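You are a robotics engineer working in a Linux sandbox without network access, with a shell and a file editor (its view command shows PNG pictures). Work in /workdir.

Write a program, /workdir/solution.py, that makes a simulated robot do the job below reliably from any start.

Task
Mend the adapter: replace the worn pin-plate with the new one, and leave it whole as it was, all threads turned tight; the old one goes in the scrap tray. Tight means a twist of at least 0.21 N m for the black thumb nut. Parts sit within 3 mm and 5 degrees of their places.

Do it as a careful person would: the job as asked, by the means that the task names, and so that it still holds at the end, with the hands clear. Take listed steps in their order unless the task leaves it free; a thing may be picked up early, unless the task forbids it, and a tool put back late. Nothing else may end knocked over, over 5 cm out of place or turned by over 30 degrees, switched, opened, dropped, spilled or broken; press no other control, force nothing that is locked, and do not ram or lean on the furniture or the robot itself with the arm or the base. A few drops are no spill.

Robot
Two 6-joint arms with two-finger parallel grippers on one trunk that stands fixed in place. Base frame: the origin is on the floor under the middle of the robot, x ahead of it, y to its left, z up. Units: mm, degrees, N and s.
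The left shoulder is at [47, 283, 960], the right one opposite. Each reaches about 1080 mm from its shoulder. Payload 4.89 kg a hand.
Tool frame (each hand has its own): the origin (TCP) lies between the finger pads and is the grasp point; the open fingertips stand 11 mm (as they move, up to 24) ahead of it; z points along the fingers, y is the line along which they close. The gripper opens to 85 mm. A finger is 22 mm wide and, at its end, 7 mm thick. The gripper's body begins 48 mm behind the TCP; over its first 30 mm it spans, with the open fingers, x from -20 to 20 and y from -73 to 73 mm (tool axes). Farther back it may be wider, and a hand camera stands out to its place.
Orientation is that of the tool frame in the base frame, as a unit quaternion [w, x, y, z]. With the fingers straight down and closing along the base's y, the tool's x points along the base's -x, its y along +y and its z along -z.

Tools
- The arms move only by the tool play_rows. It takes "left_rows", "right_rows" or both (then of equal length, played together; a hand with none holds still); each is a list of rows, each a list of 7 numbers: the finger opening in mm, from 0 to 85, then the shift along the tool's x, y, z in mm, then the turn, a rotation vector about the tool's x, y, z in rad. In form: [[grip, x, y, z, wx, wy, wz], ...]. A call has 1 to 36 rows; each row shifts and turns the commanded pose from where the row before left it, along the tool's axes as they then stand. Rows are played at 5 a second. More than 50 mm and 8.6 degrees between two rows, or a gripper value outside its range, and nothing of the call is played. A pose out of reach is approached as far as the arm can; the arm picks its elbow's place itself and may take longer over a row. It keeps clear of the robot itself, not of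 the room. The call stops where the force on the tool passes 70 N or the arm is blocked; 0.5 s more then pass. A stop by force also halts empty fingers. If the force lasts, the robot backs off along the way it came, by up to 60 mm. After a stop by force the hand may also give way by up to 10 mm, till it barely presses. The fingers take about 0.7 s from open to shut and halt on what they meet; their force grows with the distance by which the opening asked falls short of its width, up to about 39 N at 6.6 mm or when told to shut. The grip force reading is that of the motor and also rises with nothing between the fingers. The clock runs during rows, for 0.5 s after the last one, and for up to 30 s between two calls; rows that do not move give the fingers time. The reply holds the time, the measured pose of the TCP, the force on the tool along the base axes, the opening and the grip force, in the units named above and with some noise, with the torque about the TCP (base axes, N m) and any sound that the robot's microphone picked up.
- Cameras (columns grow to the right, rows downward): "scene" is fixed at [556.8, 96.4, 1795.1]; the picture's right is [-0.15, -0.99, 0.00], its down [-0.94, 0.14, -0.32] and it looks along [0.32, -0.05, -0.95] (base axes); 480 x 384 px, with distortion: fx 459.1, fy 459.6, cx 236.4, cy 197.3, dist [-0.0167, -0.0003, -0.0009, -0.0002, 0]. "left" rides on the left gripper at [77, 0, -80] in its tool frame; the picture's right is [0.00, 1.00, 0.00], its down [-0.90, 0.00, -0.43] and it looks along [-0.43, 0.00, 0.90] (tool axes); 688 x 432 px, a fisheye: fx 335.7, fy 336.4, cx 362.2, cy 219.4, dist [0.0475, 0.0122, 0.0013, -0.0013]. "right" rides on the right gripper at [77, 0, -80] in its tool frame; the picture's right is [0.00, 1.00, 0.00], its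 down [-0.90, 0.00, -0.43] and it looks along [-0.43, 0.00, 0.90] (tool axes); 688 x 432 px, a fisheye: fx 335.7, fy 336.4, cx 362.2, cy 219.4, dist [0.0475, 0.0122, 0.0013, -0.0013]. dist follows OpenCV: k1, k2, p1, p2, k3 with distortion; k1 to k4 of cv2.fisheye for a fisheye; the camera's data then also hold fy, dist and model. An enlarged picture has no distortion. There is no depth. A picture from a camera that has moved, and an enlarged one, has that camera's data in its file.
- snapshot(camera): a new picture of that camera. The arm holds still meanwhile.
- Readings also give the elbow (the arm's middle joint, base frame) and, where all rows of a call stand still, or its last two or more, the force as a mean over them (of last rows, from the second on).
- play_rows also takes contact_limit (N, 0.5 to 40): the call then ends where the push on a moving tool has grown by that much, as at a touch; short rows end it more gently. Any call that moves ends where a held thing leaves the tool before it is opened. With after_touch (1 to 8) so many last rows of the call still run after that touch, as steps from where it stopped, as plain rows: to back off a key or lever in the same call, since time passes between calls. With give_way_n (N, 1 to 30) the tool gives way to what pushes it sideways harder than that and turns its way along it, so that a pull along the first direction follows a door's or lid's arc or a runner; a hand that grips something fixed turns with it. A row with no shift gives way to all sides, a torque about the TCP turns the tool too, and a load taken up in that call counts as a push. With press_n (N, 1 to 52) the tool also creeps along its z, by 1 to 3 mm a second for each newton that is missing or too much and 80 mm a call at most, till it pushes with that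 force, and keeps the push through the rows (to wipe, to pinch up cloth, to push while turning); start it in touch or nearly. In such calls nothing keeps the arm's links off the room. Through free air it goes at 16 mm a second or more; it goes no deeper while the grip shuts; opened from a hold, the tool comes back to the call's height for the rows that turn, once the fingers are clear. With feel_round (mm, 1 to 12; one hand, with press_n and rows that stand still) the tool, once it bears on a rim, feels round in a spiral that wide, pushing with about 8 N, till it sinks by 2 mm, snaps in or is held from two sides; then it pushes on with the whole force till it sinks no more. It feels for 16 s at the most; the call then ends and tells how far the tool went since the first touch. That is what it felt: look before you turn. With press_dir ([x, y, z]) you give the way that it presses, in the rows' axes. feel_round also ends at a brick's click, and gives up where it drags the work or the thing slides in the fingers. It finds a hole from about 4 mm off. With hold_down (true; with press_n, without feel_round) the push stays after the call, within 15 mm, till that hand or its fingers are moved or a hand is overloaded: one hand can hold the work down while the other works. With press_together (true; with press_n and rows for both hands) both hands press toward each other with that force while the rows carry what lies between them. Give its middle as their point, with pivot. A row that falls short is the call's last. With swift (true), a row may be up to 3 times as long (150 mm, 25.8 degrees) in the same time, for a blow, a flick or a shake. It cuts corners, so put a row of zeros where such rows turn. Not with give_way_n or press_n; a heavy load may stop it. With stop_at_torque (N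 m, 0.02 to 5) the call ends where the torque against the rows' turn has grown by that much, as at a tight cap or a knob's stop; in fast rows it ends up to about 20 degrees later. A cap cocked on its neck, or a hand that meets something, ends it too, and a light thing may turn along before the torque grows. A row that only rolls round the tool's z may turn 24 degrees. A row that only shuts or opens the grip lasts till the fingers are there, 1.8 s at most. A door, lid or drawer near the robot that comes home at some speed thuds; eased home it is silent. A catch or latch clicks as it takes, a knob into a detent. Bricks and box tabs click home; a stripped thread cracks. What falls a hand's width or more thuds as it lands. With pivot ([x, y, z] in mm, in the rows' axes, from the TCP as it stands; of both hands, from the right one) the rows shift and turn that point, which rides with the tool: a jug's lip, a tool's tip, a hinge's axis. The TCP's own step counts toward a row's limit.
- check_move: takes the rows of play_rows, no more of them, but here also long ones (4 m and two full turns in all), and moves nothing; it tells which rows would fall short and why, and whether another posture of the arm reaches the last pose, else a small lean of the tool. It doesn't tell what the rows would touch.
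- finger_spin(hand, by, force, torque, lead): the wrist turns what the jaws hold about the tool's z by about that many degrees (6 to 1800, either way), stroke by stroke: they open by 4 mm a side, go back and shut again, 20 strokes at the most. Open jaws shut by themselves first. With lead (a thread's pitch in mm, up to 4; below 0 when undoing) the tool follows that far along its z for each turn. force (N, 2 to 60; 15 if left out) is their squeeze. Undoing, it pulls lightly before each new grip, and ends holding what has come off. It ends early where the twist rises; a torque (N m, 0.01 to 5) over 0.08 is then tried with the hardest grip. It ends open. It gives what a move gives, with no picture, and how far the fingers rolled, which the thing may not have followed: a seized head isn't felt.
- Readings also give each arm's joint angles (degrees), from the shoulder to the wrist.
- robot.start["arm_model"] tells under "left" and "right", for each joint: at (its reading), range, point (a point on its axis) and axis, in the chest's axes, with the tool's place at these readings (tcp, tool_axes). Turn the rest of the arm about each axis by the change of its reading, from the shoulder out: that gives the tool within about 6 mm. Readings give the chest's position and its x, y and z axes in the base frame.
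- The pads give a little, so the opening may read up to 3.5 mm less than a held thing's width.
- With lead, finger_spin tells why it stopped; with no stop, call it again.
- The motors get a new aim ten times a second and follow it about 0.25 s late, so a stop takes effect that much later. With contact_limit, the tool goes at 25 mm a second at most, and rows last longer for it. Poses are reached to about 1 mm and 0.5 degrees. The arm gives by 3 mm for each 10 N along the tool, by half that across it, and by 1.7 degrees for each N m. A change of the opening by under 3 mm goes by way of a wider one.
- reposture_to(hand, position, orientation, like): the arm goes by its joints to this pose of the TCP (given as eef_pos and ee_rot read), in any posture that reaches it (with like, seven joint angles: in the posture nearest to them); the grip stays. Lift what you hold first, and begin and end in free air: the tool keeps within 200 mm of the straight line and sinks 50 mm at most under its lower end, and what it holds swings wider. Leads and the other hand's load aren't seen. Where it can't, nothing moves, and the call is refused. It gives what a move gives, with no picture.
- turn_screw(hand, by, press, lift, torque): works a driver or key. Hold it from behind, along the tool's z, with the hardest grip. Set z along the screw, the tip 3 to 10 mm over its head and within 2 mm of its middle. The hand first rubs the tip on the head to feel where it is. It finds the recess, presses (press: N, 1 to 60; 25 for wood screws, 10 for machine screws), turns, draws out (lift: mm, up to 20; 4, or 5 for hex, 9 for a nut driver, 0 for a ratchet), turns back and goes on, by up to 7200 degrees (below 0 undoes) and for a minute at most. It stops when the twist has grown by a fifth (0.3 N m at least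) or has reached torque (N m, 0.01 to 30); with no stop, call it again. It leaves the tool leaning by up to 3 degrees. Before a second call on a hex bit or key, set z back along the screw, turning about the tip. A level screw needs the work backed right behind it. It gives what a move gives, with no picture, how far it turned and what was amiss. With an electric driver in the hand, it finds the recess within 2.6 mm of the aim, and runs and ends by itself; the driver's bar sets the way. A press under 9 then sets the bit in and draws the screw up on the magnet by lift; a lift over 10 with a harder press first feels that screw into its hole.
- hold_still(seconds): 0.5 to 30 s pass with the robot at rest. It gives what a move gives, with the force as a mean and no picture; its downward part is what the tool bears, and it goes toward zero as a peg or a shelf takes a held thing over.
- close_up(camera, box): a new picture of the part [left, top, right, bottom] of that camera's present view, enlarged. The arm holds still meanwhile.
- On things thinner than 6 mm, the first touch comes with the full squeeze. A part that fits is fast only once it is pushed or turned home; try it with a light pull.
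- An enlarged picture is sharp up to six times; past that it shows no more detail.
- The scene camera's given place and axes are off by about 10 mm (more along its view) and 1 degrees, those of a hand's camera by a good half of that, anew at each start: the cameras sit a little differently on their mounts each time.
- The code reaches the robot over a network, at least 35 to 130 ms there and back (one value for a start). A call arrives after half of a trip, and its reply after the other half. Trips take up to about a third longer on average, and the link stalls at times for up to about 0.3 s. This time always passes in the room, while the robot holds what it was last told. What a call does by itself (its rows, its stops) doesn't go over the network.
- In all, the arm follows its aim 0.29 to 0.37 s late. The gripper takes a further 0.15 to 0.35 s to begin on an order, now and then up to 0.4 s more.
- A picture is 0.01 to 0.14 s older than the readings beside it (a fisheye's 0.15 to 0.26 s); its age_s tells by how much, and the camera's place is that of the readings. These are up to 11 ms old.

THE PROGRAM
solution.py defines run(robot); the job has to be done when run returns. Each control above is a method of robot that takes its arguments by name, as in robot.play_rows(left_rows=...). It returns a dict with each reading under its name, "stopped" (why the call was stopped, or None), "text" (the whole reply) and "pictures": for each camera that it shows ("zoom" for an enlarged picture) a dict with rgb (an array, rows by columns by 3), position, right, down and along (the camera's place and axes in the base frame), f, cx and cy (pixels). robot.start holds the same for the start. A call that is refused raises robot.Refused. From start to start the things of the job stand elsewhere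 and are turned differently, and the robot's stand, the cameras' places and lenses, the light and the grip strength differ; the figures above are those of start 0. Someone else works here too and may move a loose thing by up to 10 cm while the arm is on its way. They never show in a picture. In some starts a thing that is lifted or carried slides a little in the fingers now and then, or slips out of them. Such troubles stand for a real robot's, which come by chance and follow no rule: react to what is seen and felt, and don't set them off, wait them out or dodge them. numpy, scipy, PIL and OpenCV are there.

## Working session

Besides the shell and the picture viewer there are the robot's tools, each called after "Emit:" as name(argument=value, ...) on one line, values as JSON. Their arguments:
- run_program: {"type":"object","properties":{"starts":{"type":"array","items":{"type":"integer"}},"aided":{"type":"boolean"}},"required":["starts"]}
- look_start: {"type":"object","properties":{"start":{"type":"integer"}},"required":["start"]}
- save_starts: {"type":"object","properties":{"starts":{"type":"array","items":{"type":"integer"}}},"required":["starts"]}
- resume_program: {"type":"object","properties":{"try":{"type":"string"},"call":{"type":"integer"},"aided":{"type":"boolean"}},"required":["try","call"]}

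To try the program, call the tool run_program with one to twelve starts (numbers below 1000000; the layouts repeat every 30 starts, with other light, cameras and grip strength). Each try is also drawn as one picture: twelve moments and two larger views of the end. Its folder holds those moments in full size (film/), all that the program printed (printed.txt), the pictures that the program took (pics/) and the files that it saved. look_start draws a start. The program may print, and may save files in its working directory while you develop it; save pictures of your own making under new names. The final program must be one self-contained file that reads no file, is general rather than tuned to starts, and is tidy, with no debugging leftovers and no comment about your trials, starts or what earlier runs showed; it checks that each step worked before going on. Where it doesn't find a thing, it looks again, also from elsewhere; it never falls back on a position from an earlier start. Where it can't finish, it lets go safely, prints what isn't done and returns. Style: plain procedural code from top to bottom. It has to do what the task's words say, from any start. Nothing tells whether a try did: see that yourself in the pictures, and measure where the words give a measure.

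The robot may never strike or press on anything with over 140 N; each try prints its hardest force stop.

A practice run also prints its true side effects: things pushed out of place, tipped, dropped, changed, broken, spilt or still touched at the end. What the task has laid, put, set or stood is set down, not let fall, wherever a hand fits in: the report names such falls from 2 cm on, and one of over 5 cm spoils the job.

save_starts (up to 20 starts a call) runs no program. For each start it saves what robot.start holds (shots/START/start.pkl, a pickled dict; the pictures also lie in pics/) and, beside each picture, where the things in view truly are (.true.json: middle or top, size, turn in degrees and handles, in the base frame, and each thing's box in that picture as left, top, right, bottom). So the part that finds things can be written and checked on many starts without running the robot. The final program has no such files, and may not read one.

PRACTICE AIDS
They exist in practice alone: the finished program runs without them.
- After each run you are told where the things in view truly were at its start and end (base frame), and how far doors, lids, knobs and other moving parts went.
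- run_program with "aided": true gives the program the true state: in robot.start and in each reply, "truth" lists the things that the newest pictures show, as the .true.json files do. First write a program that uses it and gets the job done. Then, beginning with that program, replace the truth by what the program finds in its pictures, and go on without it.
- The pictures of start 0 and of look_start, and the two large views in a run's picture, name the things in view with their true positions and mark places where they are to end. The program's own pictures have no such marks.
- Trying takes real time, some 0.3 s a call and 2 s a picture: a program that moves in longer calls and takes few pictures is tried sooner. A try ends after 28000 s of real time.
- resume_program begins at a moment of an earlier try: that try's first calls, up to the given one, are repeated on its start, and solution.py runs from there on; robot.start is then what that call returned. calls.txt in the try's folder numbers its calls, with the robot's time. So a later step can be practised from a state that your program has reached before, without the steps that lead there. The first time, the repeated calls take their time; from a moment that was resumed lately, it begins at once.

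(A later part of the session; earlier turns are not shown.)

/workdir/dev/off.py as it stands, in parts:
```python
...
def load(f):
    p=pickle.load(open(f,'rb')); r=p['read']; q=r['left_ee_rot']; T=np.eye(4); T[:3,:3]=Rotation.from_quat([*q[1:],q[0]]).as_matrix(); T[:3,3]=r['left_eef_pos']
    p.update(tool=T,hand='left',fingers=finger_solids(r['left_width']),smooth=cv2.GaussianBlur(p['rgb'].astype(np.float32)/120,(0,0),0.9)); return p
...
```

View /workdir/dev/m1.png

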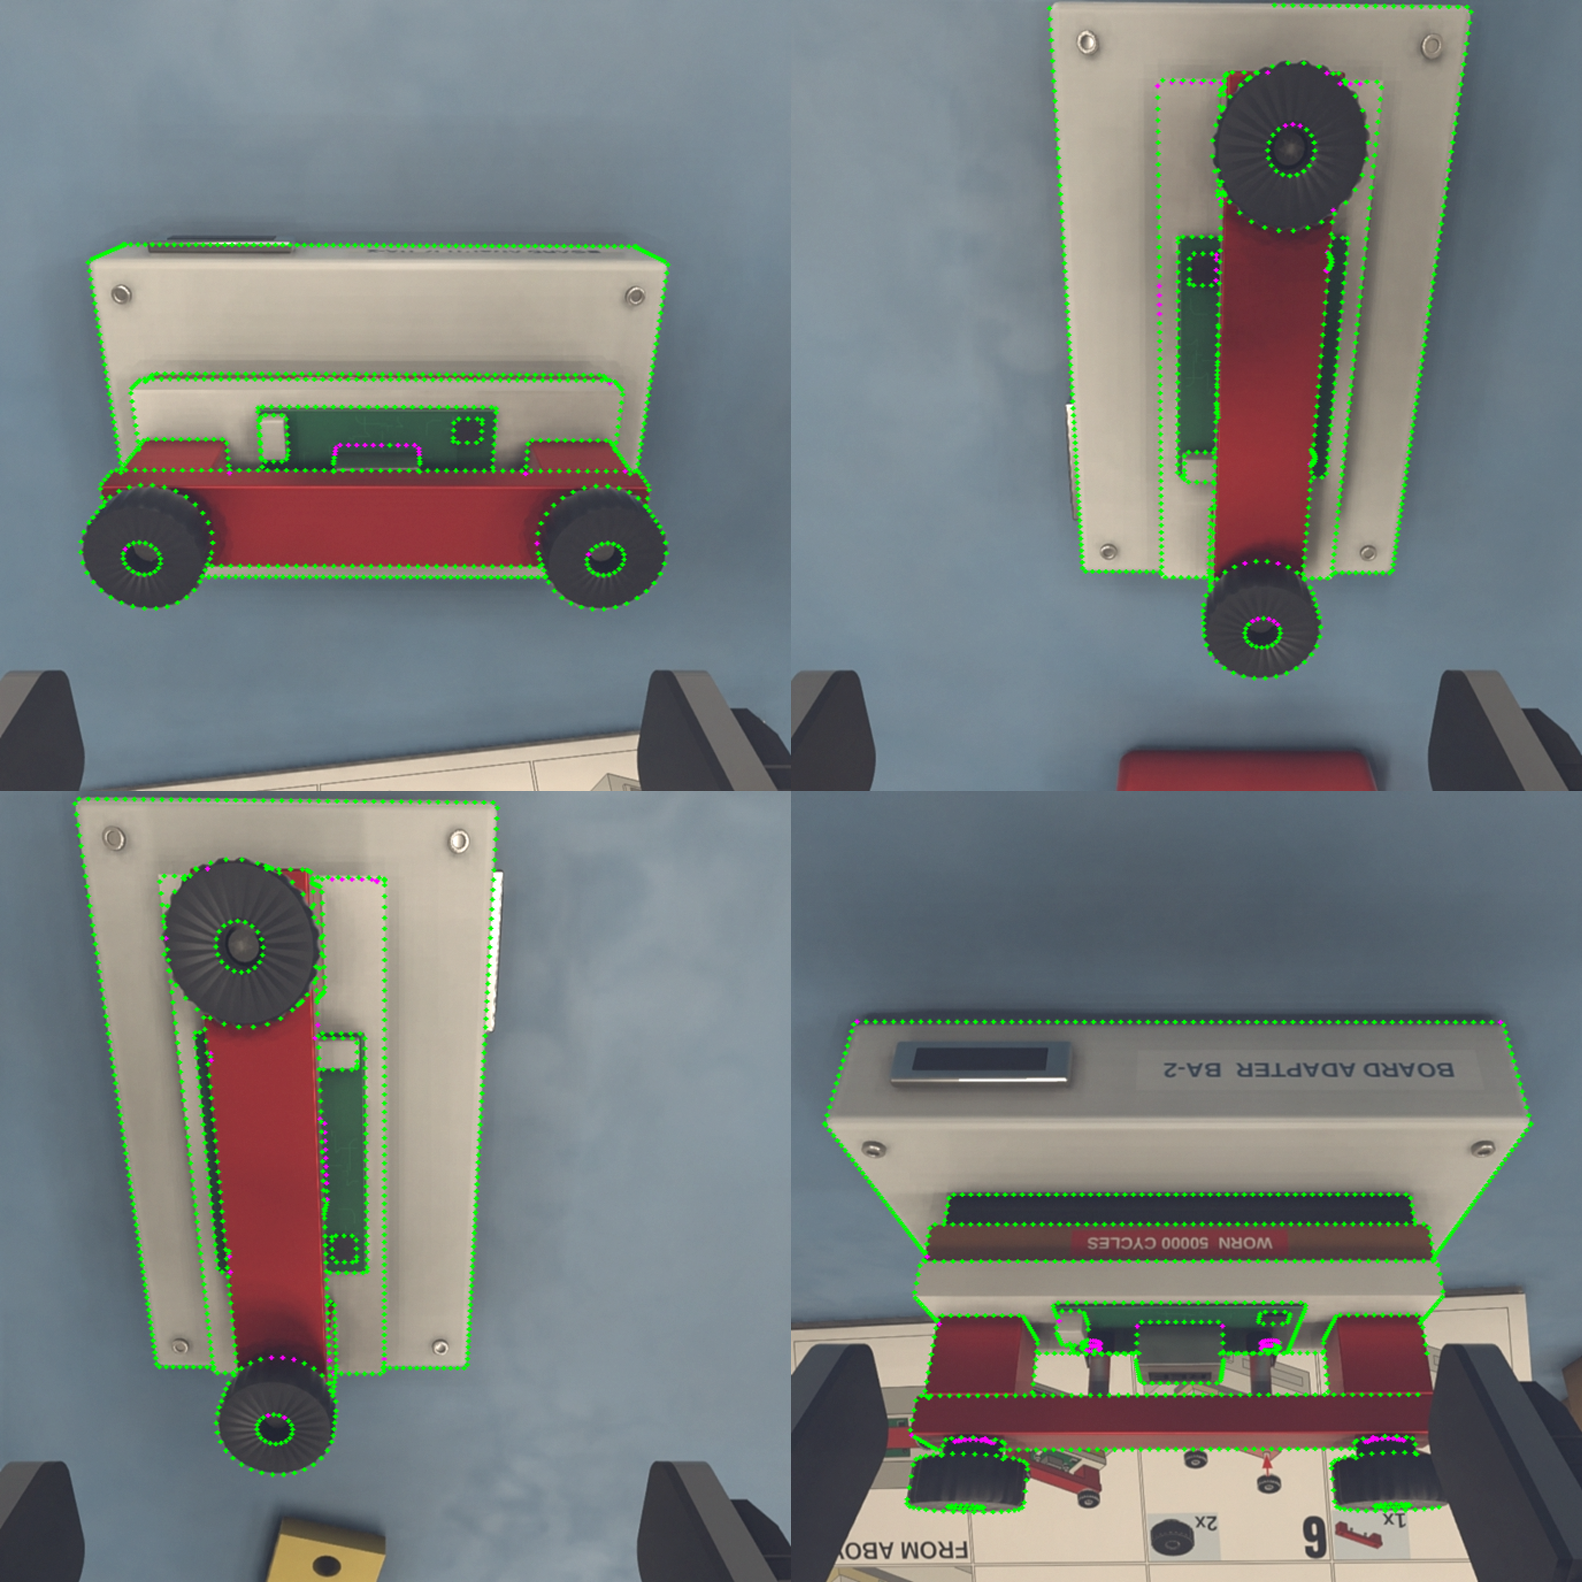

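```bash
cd /workdir; ls; ls src dev runs; cat src/a_geom.py
```

```text
dev
pics
runs
shots
solution.py
src
start0
dev:
base.py
base2.py
cols.py
m1.png
m2.png
m3.png
meas.py
meas2.py
mont.py
mount0.pkl
mp.py
off.py
summ.py
t1.py

runs:
003_start0
004_start0
005_start0
006_start0
007_start0

src:
a_geom.py
b_vision.py
"""Replace the worn pin-plate of the board adapter and put the old one in the scrap tray.

Things are located by fitting their outlines to pictures from the hand cameras, whose mounts
are measured first. A pose is a 4 x 4 matrix; lengths are in mm and angles in degrees.
"""
import cv2
import numpy as np
from numpy.linalg import inv, norm
from scipy.spatial.transform import Rotation

HANDS = ('left', 'right')
BENCH_GUESS = 740.0      # usual bench height; the real one is measured
POST_X = 56.0            # the posts stand this far from the adapter's middle
POST_TOP = 115.0
THREAD = 7.0             # how far a nut runs on its thread
PITCH = 1.25
TWIST_AIM = 0.33         # N m
TWIST_ENOUGH = 0.25      # N m: the 0.21 asked for, and the sensor's noise
CLEAR = 10.0             # kept over the posts on the way
GOOD_FIT = 0.6           # share of a thing's outline that a picture has to confirm

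world = {}


# ---------------------------------------------------------------- geometry

def pose(shift=(0, 0, 0), turn=(0, 0, 0)):
    """The pose with this position and this rotation vector."""
    matrix = np.eye(4)
    matrix[:3, :3] = cv2.Rodrigues(np.radians(np.array(turn, float)))[0]
    matrix[:3, 3] = shift
    return matrix


def turn_of(matrix):
    return Rotation.from_matrix(matrix[:3, :3]).as_rotvec(degrees=True)


def yaw_of(matrix):
    return np.degrees(np.arctan2(matrix[1, 0], matrix[0, 0]))


def tilt_of(matrix):
    return np.degrees(np.arccos(np.clip(matrix[2, 2], -1, 1)))


def raised(matrix, height):
    return pose((0, 0, height)) @ matrix


def apply(matrix, points):
    return np.asarray(points, float) @ matrix[:3, :3].T + matrix[:3, 3]


def unit(vectors):
    return vectors / np.maximum(norm(vectors, axis=-1, keepdims=True), 1e-9)


def prism(polygon, low, high, bevel):
    """A convex solid: its corners, its face planes and points along its edges.

    Each edge point comes with the edge's direction and the normals of its two faces.
    """
    count = len(polygon)
    foot, top = np.c_[polygon, np.full(count, low)], np.c_[polygon, np.full(count, high)]
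    up = np.array([0.0, 0.0, 1.0])
    sides = unit(np.cross(np.roll(foot, -1, 0) - foot, up))
    edges = []
    for i in range(count):
        j = (i + 1) % count
        for a, b, other in ((top[i], top[j], up), (foot[i], foot[j], -up),
                            (foot[j], top[j], sides[j])):
            steps = max(1, round(norm(b - a) / 2.5))
            edges += [(a + (b - a) * (k + 0.5) / steps, unit(b - a), sides[i], other)
                      for k in range(steps)]
    return {'corners': np.r_[foot, top], 'normals': np.r_[sides, [up, -up]], 'bevel': bevel,
            'offsets': np.r_[np.sum(sides * foot, 1), high, -low], 'edges': np.array(edges)}


def block(xs, ys, zs, bevel=0.3):
    (x0, x1), (y0, y1) = sorted(xs), sorted(ys)
    return prism(np.array([[x0, y0], [x1, y0], [x1, y1], [x0, y1]], float), *zs, bevel)


def circle(count):
    angles = np.arange(count) * 2 * np.pi / count
    return np.c_[np.cos(angles), np.sin(angles)]


def rod(x, radius, zs, sides=8, bevel=0.0):
    return prism([x, 0] + circle(sides) * radius / np.cos(np.pi / sides), *zs, bevel)


def bores(zs, *holes):
    """Points on the rims of holes given as (x, y, radius), each with the rim's direction."""
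    return np.array([((x + radius * c, y + radius * s, z), (-s, c, 0))
                     for x, y, radius in holes for z in zs for c, s in circle(20)]
                    ).reshape(-1, 2, 3)


# Each thing in its own frame: the origin under its middle, x toward the post with the collar.
# body: the solids that have its colours; extras: its other solids; seat: its place on the base;
# hold: the width, foot and top of what the fingers take; entry: the height over its seat from
# which it is free.
PIN_PLATE = {'body': [block((-70, 70), (-25, 25), (0, 12))], 'extras': [],
             'rims': bores((0, 12), (POST_X, 0, 7.0), (-POST_X, 0, 4.8)),
             'seat': (0, 0, 50), 'entry': POST_TOP - 50, 'hold': (50, 0, 12)}
NUT = {'body': [rod(0, 14.8, (5, 16), 32, 0.8), rod(0, 8, (0, 5), 16)], 'extras': [],
       'rims': bores((0, 16), (0, 0, 4.5)), 'colours': ['black'],
       'entry': POST_TOP - 104, 'hold': (29.5, 1.5, 16)}
THINGS = {
    'base': {'body': [block((-90, 90), (-57.5, 57.5), (3, 38), 2.5)],
             'extras': [block((-68, 68), (-20, 20), (38, 50)),
                        rod(POST_X, 4, (50, POST_TOP)), rod(-POST_X, 4, (50, POST_TOP))],
             'rims': bores(()), 'colours': ['white'], 'seat': (0, 0, 0)},
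    'worn pin-plate': dict(PIN_PLATE, colours=['brown']),
    'new pin-plate': dict(PIN_PLATE, colours=['yellow']),
    'guide plate': {'body': [block((-70, 70), (-27, 27), (0, 10))], 'extras': [],
                    'rims': bores((0, 10), (POST_X, 0, 6.7), (-POST_X, 0, 4.8)),
                    'colours': ['white', 'green'],
                    'seat': (0, 0, 62), 'entry': POST_TOP - 62, 'hold': (54, 0, 10)},
    'board': {'body': [block((-34, 34), (-22, 22), (0, 1.6))],
              'extras': [block((-12, 12), (-11, 11), (1.6, 13.6), 0.8),
                         block((22, 30), (12, 19), (1.6, 2.8)),
                         block((-33, -26), (8, 20), (1.6, 7.6))],
              'rims': bores((0, 1.6), (28, -15.5, 2.8), (-28, -15.5, 2.8)), 'colours': ['green'],
              'seat': (0, 0, 72), 'entry': 8, 'hold': (22, 2, 13.6)},
    'bridge': {'body': [block((-70, 70), (-12, 12), (22, 32), 0.6),
                        block((44, 68), (-12, 12), (0, 22), 0.6),
                        block((-68, -44), (-12, 12), (0, 22), 0.6)], 'extras': [],
               'rims': bores((0, 32), (POST_X, 0, 5.2), (-POST_X, 0, 5.2)), 'colours': ['red'],
               'seat': (0, 0, 72), 'entry': POST_TOP - 72, 'hold': (24, 16, 32)},
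    'first nut': dict(NUT, seat=(POST_X, 0, 104)),
    'second nut': dict(NUT, seat=(-POST_X, 0, 104)),
    'scrap tray': {'body': [block((-100, 100), (-60, 60), (0, 4))]
                   + [block((-100, 100), (56 * s, 60 * s), (0, 35)) for s in (1, -1)]
                   + [block((96 * s, 100 * s), (-60, 60), (0, 35)) for s in (1, -1)],
                   'extras': [], 'rims': bores(()), 'colours': ['red']},
}
NUTS = ('first nut', 'second nut')
AS_FOUND = ('base', 'worn pin-plate', 'guide plate', 'board', 'bridge') + NUTS


def solids_of(name):
    return THINGS[name]['body'] + THINGS[name]['extras']


def corners_of(name, at):
    return apply(at, np.vstack([solid['corners'] for solid in solids_of(name)]))


def middle_of(name):
    corners = np.vstack([solid['corners'] for solid in THINGS[name]['body']])
    return (corners.min(0) + corners.max(0)) / 2


def fingertip(opening):
    """How far the fingertips stand ahead of the TCP; they swing on links as they shut."""
    return np.sqrt(57.5 ** 2 - (opening / 2 - 5.5) ** 2) - 33.0


def finger_solids(opening):
    tip, gap = fingertip(opening), opening / 2
    return [block((-wide, wide), (side * gap, side * (gap + thick)), zs)
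            for side in (1, -1)
            for wide, thick, zs in ((11, 8, (tip - 10, tip)), (11, 15, (tip - 32, tip - 10)),
                                    (20, max(31, 62 - gap), (-80, tip - 32)))]


def shaded(points, eye, solid, grown):
    """Which points the solid, grown by that much, hides from the eye (all in its frame)."""
    room = solid['offsets'] + grown - solid['normals'] @ eye
    rate = (points - eye) @ solid['normals'].T
    crossing = room / np.where(np.abs(rate) < 1e-9, 1e-9, rate)
    enters = np.where(rate <= -1e-9, crossing, 0).max(1)
    leaves = np.where(rate > -1e-9, crossing, 1).min(1)
    return enters < np.minimum(leaves, 1)
```

```bash
cd /workdir; cat src/b_vision.py; cat dev/off.py; cat dev/t1.py
```

```text
# ---------------------------------------------------------------- fitting things to pictures

def camera_of(view):
    return view['tool'] @ world['mount'][view['hand']]


def project(view, points, camera=None):
    """The pixels at which the view shows these points."""
    camera = camera_of(view) if camera is None else camera
    local = (points - camera[:3, 3]) @ camera[:3, :3]
    if view.get('model') == 'fisheye':
        aside = np.maximum(norm(local[:, :2], axis=1), 1e-9)
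        angle = np.minimum(np.arctan2(aside, local[:, 2]), 1.4)
        scale = angle * np.polyval(np.r_[view['dist'][::-1], 1], angle ** 2) / aside
    else:
        scale = 1 / np.maximum(local[:, 2], 1.0)
    focal = np.array([view['f'], view.get('fy', view['f'])])
    return local[:, :2] * scale[:, None] * focal + [view['cx'], view['cy']]


def in_sight(view, points, scene):
    """Which points lie in the picture, hidden neither by the fingers nor by a thing."""
    eye = camera_of(view)[:3, 3]
    pixels = project(view, points)
    seen = np.all((pixels > 4) & (pixels < np.array(view['rgb'].shape[1::-1]) - 5), axis=1)
    screens = [(view['tool'], view['fingers'], 1.0)]
    screens += [(at, solids_of(name), -0.8) for name, at in scene.items()]
    for at, solids, grown in screens:
        back = inv(at)
        for solid in solids:
            seen &= ~shaded(apply(back, points), apply(back, eye), solid, grown)
    return seen


def contour(view, name, scene):
    """The visible points of a thing's outline and rims, with their normals in the picture."""
    at, rims = scene[name], THINGS[name]['rims']
    eye = apply(inv(at), camera_of(view)[:3, 3])
    points, ways = [rims[:, 0]], [rims[:, 1]]
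    for solid in solids_of(name):
        point, way, one, two = solid['edges'].transpose(1, 0, 2)
        sight = eye - point
        outline = np.sum(one * sight, 1) * np.sum(two * sight, 1) < 0
        out = unit(np.cross(way, sight))
        out *= np.sign(np.sum(out * (one + two), 1))[:, None]
        inset = (one + two) / (1 + np.sum(one * two, 1))[:, None]
        points.append((point + solid['bevel'] * (out - inset))[outline])
        ways.append(way[outline])
    points, ways = np.vstack(points), np.vstack(ways)
    seen = in_sight(view, apply(at, points), scene)
    points, ahead = apply(at, points[seen]), apply(at, points[seen] + 0.1 * ways[seen])
    along = unit(project(view, ahead) - project(view, points))
    return points, along[:, ::-1] * [1, -1]


def nearest_edges(view, pixels, normals, reach):
    """How far along each normal the picture has an edge, and whether it has one at all."""
    steps = np.arange(-reach - 1.5, reach + 1.6, 0.5)
    profile = 0
    for aside in (-2, 0, 2):
        start = pixels + aside * normals[:, ::-1] * [1, -1]
        grid = (start[:, None] + steps[:, None] * normals[:, None]).astype(np.float32)
        profile += cv2.remap(view['smooth'], grid, None, cv2.INTER_CUBIC,
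                             borderMode=cv2.BORDER_REPLICATE) / 3
    slope = norm(profile[:, 2:] - profile[:, :-2], axis=2)
    before, here, after = slope[:, :-2], slope[:, 1:-1], slope[:, 2:]
    steps = steps[2:-2]
    peaks = (here >= before) & (here > after) & (here > 0.02)
    merit = peaks * here * np.exp(-(steps / reach) ** 2)
    rows, best = np.arange(len(pixels)), merit.argmax(1)
    before, here, after = before[rows, best], here[rows, best], after[rows, best]
    fine = 0.25 * (after - before) / np.maximum(2 * here - before - after, 1e-9)
    return steps[best] + np.clip(fine, -0.25, 0.25), peaks[rows, best]


def match_edges(views, names, scene, reach):
    """For each view: the outline points, their normals, the edges found and which were found."""
    matches = []
    for view in views:
        points, normals = map(np.vstack, zip(*[contour(view, name, scene) for name in names]))
        if len(points):
            pixels = project(view, points)
            offsets, found = nearest_edges(view, pixels, normals, reach)
            matches.append((view, points, normals, pixels + offsets[:, None] * normals, found))
    return matches


def support(views, guess):
    """The share of the guessed things' outline on which the pictures have an edge."""
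    matches = match_edges(views, list(guess), {**world['at'], **guess}, 2)
    return sum(m[4].sum() for m in matches) / max(sum(len(m[4]) for m in matches), 25)


def fit_edges(views, guess, freedom, mount_freedom=(0,) * 6, reaches=(12, 6, 3, 2)):
    """Move the guessed things, as one, till their outline lies on the pictures' edges.

    freedom says how far the first thing may be off, along and about its own axes. With
    mount_freedom the camera's place on its hand is corrected as well. Returns the new poses.
    """
    hand, first = views[0]['hand'], next(iter(guess))
    pivot, mount = guess[first] @ pose(middle_of(first)), world['mount'][hand]
    spread = np.r_[freedom, mount_freedom].astype(float)
    basis = np.diag(spread)[spread > 0]
    amounts = np.zeros(len(basis))

    def changes(values):
        change = values @ basis
        return (pivot @ pose(change[:3], change[3:6]) @ inv(pivot),
                mount @ pose(change[6:9], change[9:]))

    def misses(values, matches, undo):
        shift, camera = changes(values)
        return np.concatenate([
            np.sum((project(view, apply(shift @ undo, points), view['tool'] @ camera) - edges)
                   * normals, 1)[found] for view, points, normals, edges, found in matches])

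    fitted = guess
    for reach in reaches:
        undo = inv(changes(amounts)[0])
        matches = match_edges(views, list(guess), {**world['at'], **fitted}, reach)
        if not matches:
            break
        miss = misses(amounts, matches, undo)
        slopes = np.array([(misses(amounts + nudge, matches, undo) - miss) / 1e-4
                           for nudge in np.eye(len(basis)) * 1e-4])
        step = np.zeros(len(basis))
        for tolerance in np.geomspace(reach, reach / 5, 8):
            weighted = slopes / (1 + ((miss + step @ slopes) / tolerance) ** 2) ** 2 / 8
            step = -np.linalg.solve(weighted @ slopes.T + np.eye(len(basis)),
                                    weighted @ miss + amounts)
        amounts += step
        shift, world['mount'][hand] = changes(amounts)
        fitted = {name: shift @ at for name, at in guess.items()}
    return fitted


import pickle,sys,time
exec(open('src/a_geom.py').read()); exec(open('src/b_vision.py').read())
np.set_printoptions(suppress=True,precision=2,linewidth=200)
M0=np.eye(4); M0[:3,:3]=Rotation.from_euler('ZXY',[90,-25.46,0],degrees=True).as_matrix(); M0[:3,3]=[77,0,-80]
world.update(mount={'left':M0.copy()},at={})
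def load(f):
    p=pickle.load(open(f,'rb')); r=p['read']; q=r['left_ee_rot']; T=np.eye(4); T[:3,:3]=Rotation.from_quat([*q[1:],q[0]]).as_matrix(); T[:3,3]=r['left_eef_pos']
    p.update(tool=T,hand='left',fingers=finger_solids(r['left_width']),smooth=cv2.GaussianBlur(p['rgb'].astype(np.float32)/120,(0,0),0.9)); return p
def draw(view,guess):
    im=cv2.convertScaleAbs(view['rgb'][...,::-1].copy(),alpha=1.3)
    for v,P,n,e,f in match_edges([view],list(guess),{**world['at'],**guess},2):
        for (x,y),ok in zip(project(v,P),f): cv2.circle(im,(int(x*16),int(y*16)),24,(0,255,0) if ok else (255,0,255),-1,cv2.LINE_AA,4)
    return im
def show(T): return np.r_[T[:3,3],turn_of(T@pose(turn=(0,0,-yaw_of(T))))[:2],yaw_of(T)]
exec(open('dev/off.py').read()); sys.path.insert(0,'dev'); from mont import mont
V=[load(f'runs/004_start0/v{k}_z.pkl') for k in (0,2,3)]+[load('runs/003_start0/c_z.pkl')]
def stack(T,names=AS_FOUND): return {n:T@pose(THINGS[n]['seat']) for n in names}
world['mount']['left']=pose((3.7,4.1,0))@M0@pose(turn=(.57,.5,-.1))
t=time.time(); g=fit_edges(V,stack(pose((885,105,740),(0,0,90))),(20,20,10,.3,.3,10),(6,6,6,1,1,1)); print(time.time()-t)
print(show(g['base']),world['mount']['left'][:3,3]-[77,0,-80],turn_of(inv(M0)@world['mount']['left']),support(V,g))
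pickle.dump(world['mount'],open('dev/mount0.pkl','wb'))
world['at']=g
for n in g: print(n,[round(support([v],{n:g[n]}),2) for v in V],show(fit_edges(V,{n:g[n]},(5,5,5,3,3,3),reaches=(3,2))[n]))
mont([draw(v,g) for v in V],2,'dev/m1.png',1.15)
```

```bash
cd /workdir; cat dev/base2.py; cat solution.py; cat dev/mont.py dev/mp.py
```

```text
import numpy as np, cv2, pickle, time
from scipy.spatial.transform import Rotation as Rot

S = {}

def rot_of(q):
    return Rot.from_quat([q[1], q[2], q[3], q[0]]).as_matrix()

def down(yaw):
    c, s = np.cos(np.radians(yaw)), np.sin(np.radians(yaw))
    return np.array([[c, s, 0], [s, -c, 0], [0, 0, -1.0]])

def pose(h='left'):
    r = S['r']
    return np.array(r[h + '_eef_pos'], float), rot_of(r[h + '_ee_rot'])

def init(robot):
    S['robot'] = robot; S['r'] = robot.start; S['t0'] = time.time()
    if 'left_eef_pos' not in robot.start: S['r'] = robot.hold_still(seconds=0.5)
    for h in ('left', 'right'):
        S[h] = pose(h); S[h + 'g'] = 0 if S['r'][h + '_gripper_force'] > 3 else min(85, S['r'][h + '_width'])

def play(rows, h='left', **kw):
    rows = [[float(x) for x in row] for row in rows]
    for i in range(0, len(rows), 36):
        part = rows[i:i + 36]
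        r = S['r'] = S['robot'].play_rows(**{h + '_rows': part}, **kw)
        S[h + 'g'] = part[-1][0]
        if r['stopped'] or 'press_n' in kw or 'give_way_n' in kw:
            S[h] = pose(h); break
        p, R = S[h]
        for row in part:
            p = p + R @ row[1:4]; R = R @ Rot.from_rotvec(row[4:7]).as_matrix()
        S[h] = p, R
    return r

def rows_to(p0, R0, p1, R1, grip, step=40.0, turn=8.0):
    rv = Rot.from_matrix(R0.T @ R1).as_rotvec()
    n = max(1, int(np.ceil(np.linalg.norm(p1 - p0) / step)), int(np.ceil(np.degrees(np.linalg.norm(rv)) / turn)))
    rows = []; R = R0
    for i in range(n):
        rows.append([grip, *(R.T @ (p1 - p0) / n), *(rv / n)])
        R = R @ Rot.from_rotvec(rv / n).as_matrix()
    return rows

def go(p, R=None, grip=None, step=40.0, h='left', still=0, **kw):
    p0, R0 = S[h]
    if R is None: R = R0
    if grip is None: grip = S[h + 'g']
    return play(rows_to(p0, R0, np.array(p, float), R, grip, step) + [[grip,0,0,0,0,0,0]] * still, h, **kw)

def grip(w, h='left'):
    return play([[w,0,0,0,0,0,0]] * 2, h)

def keep(name, r, cam):
    d = dict(r['pictures'][cam])
    d['read'] = {k: v for k, v in S['r'].items() if k not in ('pictures', 'arm_model')}
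    d['truth'] = r.get('truth')
    pickle.dump(d, open(name + '.pkl', 'wb'))

def zoom(name, box, h='left'):
    keep(name, S['robot'].close_up(camera=h, box=box), 'zoom')

def brief(tag, h='left', T=None):
    r = S['r']; p, R = pose(h)
    extra = [l for l in r['text'].split('\n') if not l.startswith(('left_', 'right_', 'chest', 'time', 'left joints', 'right joints'))]
    print(tag, 't', r['time'], '(%.0f)' % (time.time() - S['t0']), p, 'yaw %.2f' % np.degrees(np.arctan2(R[1,0], R[0,0])), 'z', np.round(R[:2,2],3), 'F', r[h+'_ft_force'], 'M', r[h+'_moment'], 'w', r[h+'_width'], r[h+'_gripper_force'], extra)
    if T:
        for t in r.get('truth', []):
            if any(n in t['name'] for n in T):
                print('   T', t['name'], t.get('centre', t.get('top')), t['yaw'], t.get('tilt'), t.get('foot_top_z'))
import numpy as np, cv2, pickle, time
from scipy.spatial.transform import Rotation as Rot

S = {}

def rot_of(q):
    return Rot.from_quat([q[1], q[2], q[3], q[0]]).as_matrix()

def down(yaw):
    c, s = np.cos(np.radians(yaw)), np.sin(np.radians(yaw))
    return np.array([[c, s, 0], [s, -c, 0], [0, 0, -1.0]])

def pose(h='left'):
    r = S['r']
    return np.array(r[h + '_eef_pos'], float), rot_of(r[h + '_ee_rot'])

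def init(robot):
    S['robot'] = robot; S['r'] = robot.start; S['t0'] = time.time()
    if 'left_eef_pos' not in robot.start: S['r'] = robot.hold_still(seconds=0.5)
    for h in ('left', 'right'):
        S[h] = pose(h); S[h + 'g'] = 0 if S['r'][h + '_gripper_force'] > 3 else min(85, S['r'][h + '_width'])

def play(rows, h='left', **kw):
    rows = [[float(x) for x in row] for row in rows]
    for i in range(0, len(rows), 36):
        part = rows[i:i + 36]
        r = S['r'] = S['robot'].play_rows(**{h + '_rows': part}, **kw)
        S[h + 'g'] = part[-1][0]
        if r['stopped'] or 'press_n' in kw or 'give_way_n' in kw:
            S[h] = pose(h); break
        p, R = S[h]
        for row in part:
            p = p + R @ row[1:4]; R = R @ Rot.from_rotvec(row[4:7]).as_matrix()
        S[h] = p, R
    return r

def rows_to(p0, R0, p1, R1, grip, step=40.0, turn=8.0):
    rv = Rot.from_matrix(R0.T @ R1).as_rotvec()
    n = max(1, int(np.ceil(np.linalg.norm(p1 - p0) / step)), int(np.ceil(np.degrees(np.linalg.norm(rv)) / turn)))
    rows = []; R = R0
    for i in range(n):
        rows.append([grip, *(R.T @ (p1 - p0) / n), *(rv / n)])
        R = R @ Rot.from_rotvec(rv / n).as_matrix()
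    return rows

def go(p, R=None, grip=None, step=40.0, h='left', still=0, **kw):
    p0, R0 = S[h]
    if R is None: R = R0
    if grip is None: grip = S[h + 'g']
    return play(rows_to(p0, R0, np.array(p, float), R, grip, step) + [[grip,0,0,0,0,0,0]] * still, h, **kw)

def grip(w, h='left'):
    return play([[w,0,0,0,0,0,0]] * 2, h)

def keep(name, r, cam):
    d = dict(r['pictures'][cam])
    d['read'] = {k: v for k, v in S['r'].items() if k not in ('pictures', 'arm_model')}
    d['truth'] = r.get('truth')
    pickle.dump(d, open(name + '.pkl', 'wb'))

def zoom(name, box, h='left'):
    keep(name, S['robot'].close_up(camera=h, box=box), 'zoom')

def brief(tag, h='left', T=None):
    r = S['r']; p, R = pose(h)
    extra = [l for l in r['text'].split('\n') if not l.startswith(('left_', 'right_', 'chest', 'time', 'left joints', 'right joints'))]
    print(tag, 't', r['time'], '(%.0f)' % (time.time() - S['t0']), p, 'yaw %.2f' % np.degrees(np.arctan2(R[1,0], R[0,0])), 'z', np.round(R[:2,2],3), 'F', r[h+'_ft_force'], 'M', r[h+'_moment'], 'w', r[h+'_width'], r[h+'_gripper_force'], extra)
    if T:
        for t in r.get('truth', []):
            if any(n in t['name'] for n in T):
                print('   T', t['name'], t.get('centre', t.get('top')), t['yaw'], t.get('tilt'), t.get('foot_top_z'))

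def nut():
    return [(t['centre'], t['yaw'], t['tilt']) for t in S['r']['truth'] if 'nut' in t['name'] and abs(t['centre'][1]-49)>3]
def b(tag):
    r = S['r']; p, R = pose()
    print(tag, r['time'], '(%.0f)' % (time.time() - S['t0']), p, 'q6', r['left_joint angles'][6], 'F', r['left_ft_force'], 'M', r['left_moment'], 'w', r['left_width'], nut(), (r['stopped'] or '')[:60], r.get('sound', ''))
def turn_q6(want):
    q = S['r']['left_joint angles']
    a = want - q[6]; n = int(np.ceil(abs(a) / 23))
    play([[S['leftg'],0,0,0,0,0,-np.radians(a / n)]] * n)

def run(robot):
    init(robot)
    go([770, 200, 830], down(180), 85)
    for w in (85, 60, 50, 30):
        go([770, 200, 772], None, w, still=2)
        go([770, 200, 745], step=1.5, contact_limit=2); b('tip %d' % w)
        go([770, 200, 772])
    go([770, 200, 830]); go([771, 20, 830], None, 46); go([771, 20, 767], step=15); grip(0); b('grip')
    go([771, 20, 895]); go([885, 161, 895], down(180))
    turn_q6(168)
    for dx in (3, 2, 1.2, 0):
        go([885 + dx, 161, 886], still=2); b('over %s' % dx)
        go([885 + dx, 161, 872], step=1, contact_limit=4); b('touch')
        if dx: go([885 + dx, 161, 888])
    p, R = S['left']; go([885, 161, p[2] - 1]); b('preload')
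    for k in range(10):
        r = play([[0,0,0,1.25*23.8/360,0,0,np.radians(23.8)]] * 14 + [[0]*7]*2, stop_at_torque=0.12); b('stroke')
        if r['stopped']: print(r['text'].split('\n')[0], r['stopped']); break
        if k == 0:
            play([[0,0,0,-3,0,0,0]] + [[0]*7]*3); b('pull'); play([[0,0,0,3,0,0,0]])
        play([[40,0,0,0,0,0,0]]*2 + [[40,0,0,0,0,0,-np.radians(23.8)]] * 14 + [[0]*7]*2)
    play([[40,0,0,0,0,0,0]]*2); turn_q6(100); grip(0)
    for k in range(26):
        play([[0,0,0,0,0,0,np.radians(3)]] + [[0]*7]*3); b('t%d' % k)
        extra = [l for l in S['r']['text'].split('\n') if not l.startswith(('left', 'right', 'chest', 'time'))]
        if extra: print(extra)
import sys,cv2,numpy as np
def mont(files,cols,out,scale=1.0):
    ims=[cv2.imread(f) if isinstance(f,str) else f for f in files]
    ims=[cv2.resize(i,None,fx=scale,fy=scale,interpolation=cv2.INTER_AREA if scale<1 else cv2.INTER_CUBIC) for i in ims]
    h=max(i.shape[0] for i in ims);w=max(i.shape[1] for i in ims)
    rows=(len(ims)+cols-1)//cols
    M=np.zeros((rows*h,cols*w,3),np.uint8)
    for k,i in enumerate(ims):
        M[(k//cols)*h:(k//cols)*h+i.shape[0],(k%cols)*w:(k%cols)*w+i.shape[1]]=i
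    cv2.imwrite(out,M)
if __name__=='__main__':
    mont(sys.argv[4:],int(sys.argv[2]),sys.argv[1],float(sys.argv[3]))
import sys,pickle,cv2,numpy as np
sys.path.insert(0,'dev')
from mont import mont
d=sys.argv[1]; ims=[]
for n in sys.argv[5:]:
    p=pickle.load(open(f'{d}/{n}.pkl','rb')); im=np.ascontiguousarray(p['rgb'][...,::-1]); im=cv2.convertScaleAbs(im,alpha=1.5); cv2.putText(im,n,(5,25),0,0.8,(0,255,255),2); ims.append(im)
mont(ims,int(sys.argv[3]),sys.argv[2],float(sys.argv[4]))
```

```bash
cd /workdir; python dev/mp.py runs/003_start0 dev/m1.png 2 1.0 a b c d; ls runs/003_start0 runs/004_start0 runs/006_start0; python - <<'E'
import pickle,json
p=pickle.load(open('runs/003_start0/a.pkl','rb'))
print({k:v for k,v in p.items() if k not in('rgb','truth','read')})
print(p['read'])
for t in p['truth']: print(t)
s=pickle.load(open('shots/0/start.pkl','rb'))
print(s.keys()); print(json.dumps(s['arm_model'])[:3000])
E
```

```text
runs/003_start0:
a.pkl
a_z.pkl
b.pkl
b_z.pkl
c.pkl
c_z.pkl
calls.txt
d.pkl
d_z.pkl
film
film.png
pics
printed.txt
solution.py

runs/004_start0:
calls.txt
film
film.png
n0_z.pkl
n1_z.pkl
n2_z.pkl
pics
printed.txt
solution.py
v0.pkl
v0_z.pkl
v1.pkl
v1_z.pkl
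v2.pkl
v2_z.pkl
v3.pkl
v3_z.pkl
v4.pkl
v4_z.pkl
v5.pkl
v5_z.pkl

runs/006_start0:
b0.pkl
b1.pkl
b2.pkl
b3.pkl
br0.pkl
br1.pkl
br2.pkl
br3.pkl
calls.txt
film
film.png
g0.pkl
g0b.pkl
g0c.pkl
g1.pkl
g2.pkl
g3.pkl
nut_off161.pkl
nut_off49.pkl
nut_tab161.pkl
nut_tab49.pkl
pics
printed.txt
solution.py
w0.pkl
w1.pkl
w2.pkl
w3.pkl
{'position': array([ 792.7,  107.8, 1038.7]), 'right': array([9.0e-04, 1.0e+00, 1.7e-03]), 'down': array([ 0.9036, -0.0015,  0.4284]), 'along': array([ 0.4284,  0.0012, -0.9036]), 'f': 335.7, 'cx': 362.2, 'cy': 219.4, 'fy': 336.4, 'dist': array([ 0.0475,  0.0122,  0.0013, -0.0013]), 'model': 'fisheye', 'age_s': 0.216}
{'stopped': None, 'text': "time: 3.4\nleft_eef_pos: [868.2, 106.7, 958.6]\nleft_ee_rot: [-0.001, 0.0, 1.0, 0.001]\nleft_ft_force: [0.6, -0.4, -0.4]\nleft_moment: [0.02, 0.03, -0.03]\nleft_width: 84.9\nleft_gripper_force: 0.0\nleft_joint angles: [12.3, 59.4, 0.0, 26.9, 86.2, 90.0, 12.3]\nleft_elbow: [414.6, 332.3, 1175.7]\nright_eef_pos: [544.1, -134.0, 1102.7]\nright_ee_rot: [0.001, 0.0, 1.0, 0.001]\nright_ft_force: [0.6, -0.4, 0.0]\nright_moment: [-0.01, 0.03, 0.01]\nright_width: 85.3\nright_gripper_force: 0.1\nright_joint angles: [16.8, 7.5, 0.0, 87.9, 95.5, 90.0, 16.8]\nright_elbow: [108.8, -396.0, 1382.7]\nleft joints allow a turn about the tool's z of: [180.0, -160.0]\nchest position: [-0.1, -0.1, 960.0]\nchest axes: [[1.0, -0.0001, 0.0], [0.0001, 1.0, 0.0001], [0.0, -0.0001, 1.0]]", 'time': 3.4, 'left_eef_pos': [868.2, 106.7, 958.6], 'left_ee_rot': [-0.001, 0.0, 1.0, 0.001], 'left_ft_force': [0.6, -0.4, -0.4], 'left_moment': [0.02, 0.03, -0.03], 'left_width': 84.9, 'left_gripper_force': 0.0, 'left_joint angles': [12.3, 59.4, 0.0, 26.9, 86.2, 90.0, 12.3], 'left_elbow': [414.6, 332.3, 1175.7], 'right_eef_pos': [544.1, -134.0, 1102.7],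 'right_ee_rot': [0.001, 0.0, 1.0, 0.001], 'right_ft_force': [0.6, -0.4, 0.0], 'right_moment': [-0.01, 0.03, 0.01], 'right_width': 85.3, 'right_gripper_force': 0.1, 'right_joint angles': [16.8, 7.5, 0.0, 87.9, 95.5, 90.0, 16.8], 'right_elbow': [108.8, -396.0, 1382.7], "left joints allow a turn about the tool's z of": [180.0, -160.0], 'chest position': [-0.1, -0.1, 960.0], 'chest axes': [[1.0, -0.0001, 0.0], [0.0001, 1.0, 0.0001], [0.0, -0.0001, 1.0]], 'truth': [{'name': 'pin-plate', 'centre': [900.0, 374.0, 751.0], 'size': [140.0, 50.0, 22.0], 'yaw': 75.0, 'tilt': 0, 'foot_top_z': [740.0, 762.0]}, {'name': 'white guide plate', 'centre': [885.0, 105.0, 811.0], 'size': [140.0, 54.0, 18.0], 'yaw': -90.0, 'tilt': 0, 'foot_top_z': [802.0, 820.0]}, {'name': 'green reference board', 'centre': [885.0, 105.0, 819.0], 'size': [68.0, 44.0, 14.0], 'yaw': -90.0, 'tilt': 0, 'foot_top_z': [812.0, 826.0]}, {'name': 'red hold-down bridge', 'centre': [885.0, 105.0, 828.0], 'size': [140.0, 24.0, 32.0], 'yaw': -90.0, 'tilt': 0, 'foot_top_z': [812.0, 844.0]}, {'name': 'black thumb nut', 'centre': [885.0, 161.0, 852.0], 'size': [30.0, 30.0, 16.0], 'yaw': -90.0, 'tilt': 0, 'foot_top_z': [844.0, 860.0]}, {'name': 'black thumb nut', 'centre': [885.0, 49.0, 852.0], 'size': [30.0, 30.0, 16.0], 'yaw': -90.0, 'tilt': 0, 'foot_top_z': [844.0, 860.0]}, {'name': 'worn pin-plate', 'centre': [885.0, 105.0, 801.0], 'size': [140.0, 50.0, 22.0], 'yaw': -90.0, 'tilt': 0, 'foot_top_z': [790.0, 812.0]}, {'name': 'scrap tray', 'top': [895.0, -205.0, 744.0], 'size': [192.0, 112.0], 'yaw': -90.0}, {'name': 'adapter base', 'centre': [883.0, 105.0, 798.0], 'size': [180.0, 119.0, 115.0], 'yaw': -90.0, 'tilt': 0, 'foot_top_z': [740.0, 855.0]}, {'name': 'adapter leaflet', 'centre': [1165.0, 88.0, 873.0], 'size': [420.0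, 193.0, 265.0], 'yaw': -82.0, 'tilt': 0, 'foot_top_z': [740.0, 1005.0]}, {'name': 'scrap tray', 'centre': [895.0, -205.0, 757.0], 'size': [200.0, 120.0, 35.0], 'yaw': -90.0, 'tilt': 0, 'foot_top_z': [740.0, 775.0]}]}Traceback (most recent call last):
  File "<stdin>", line 5, in <module>
KeyError: 'truth'
```

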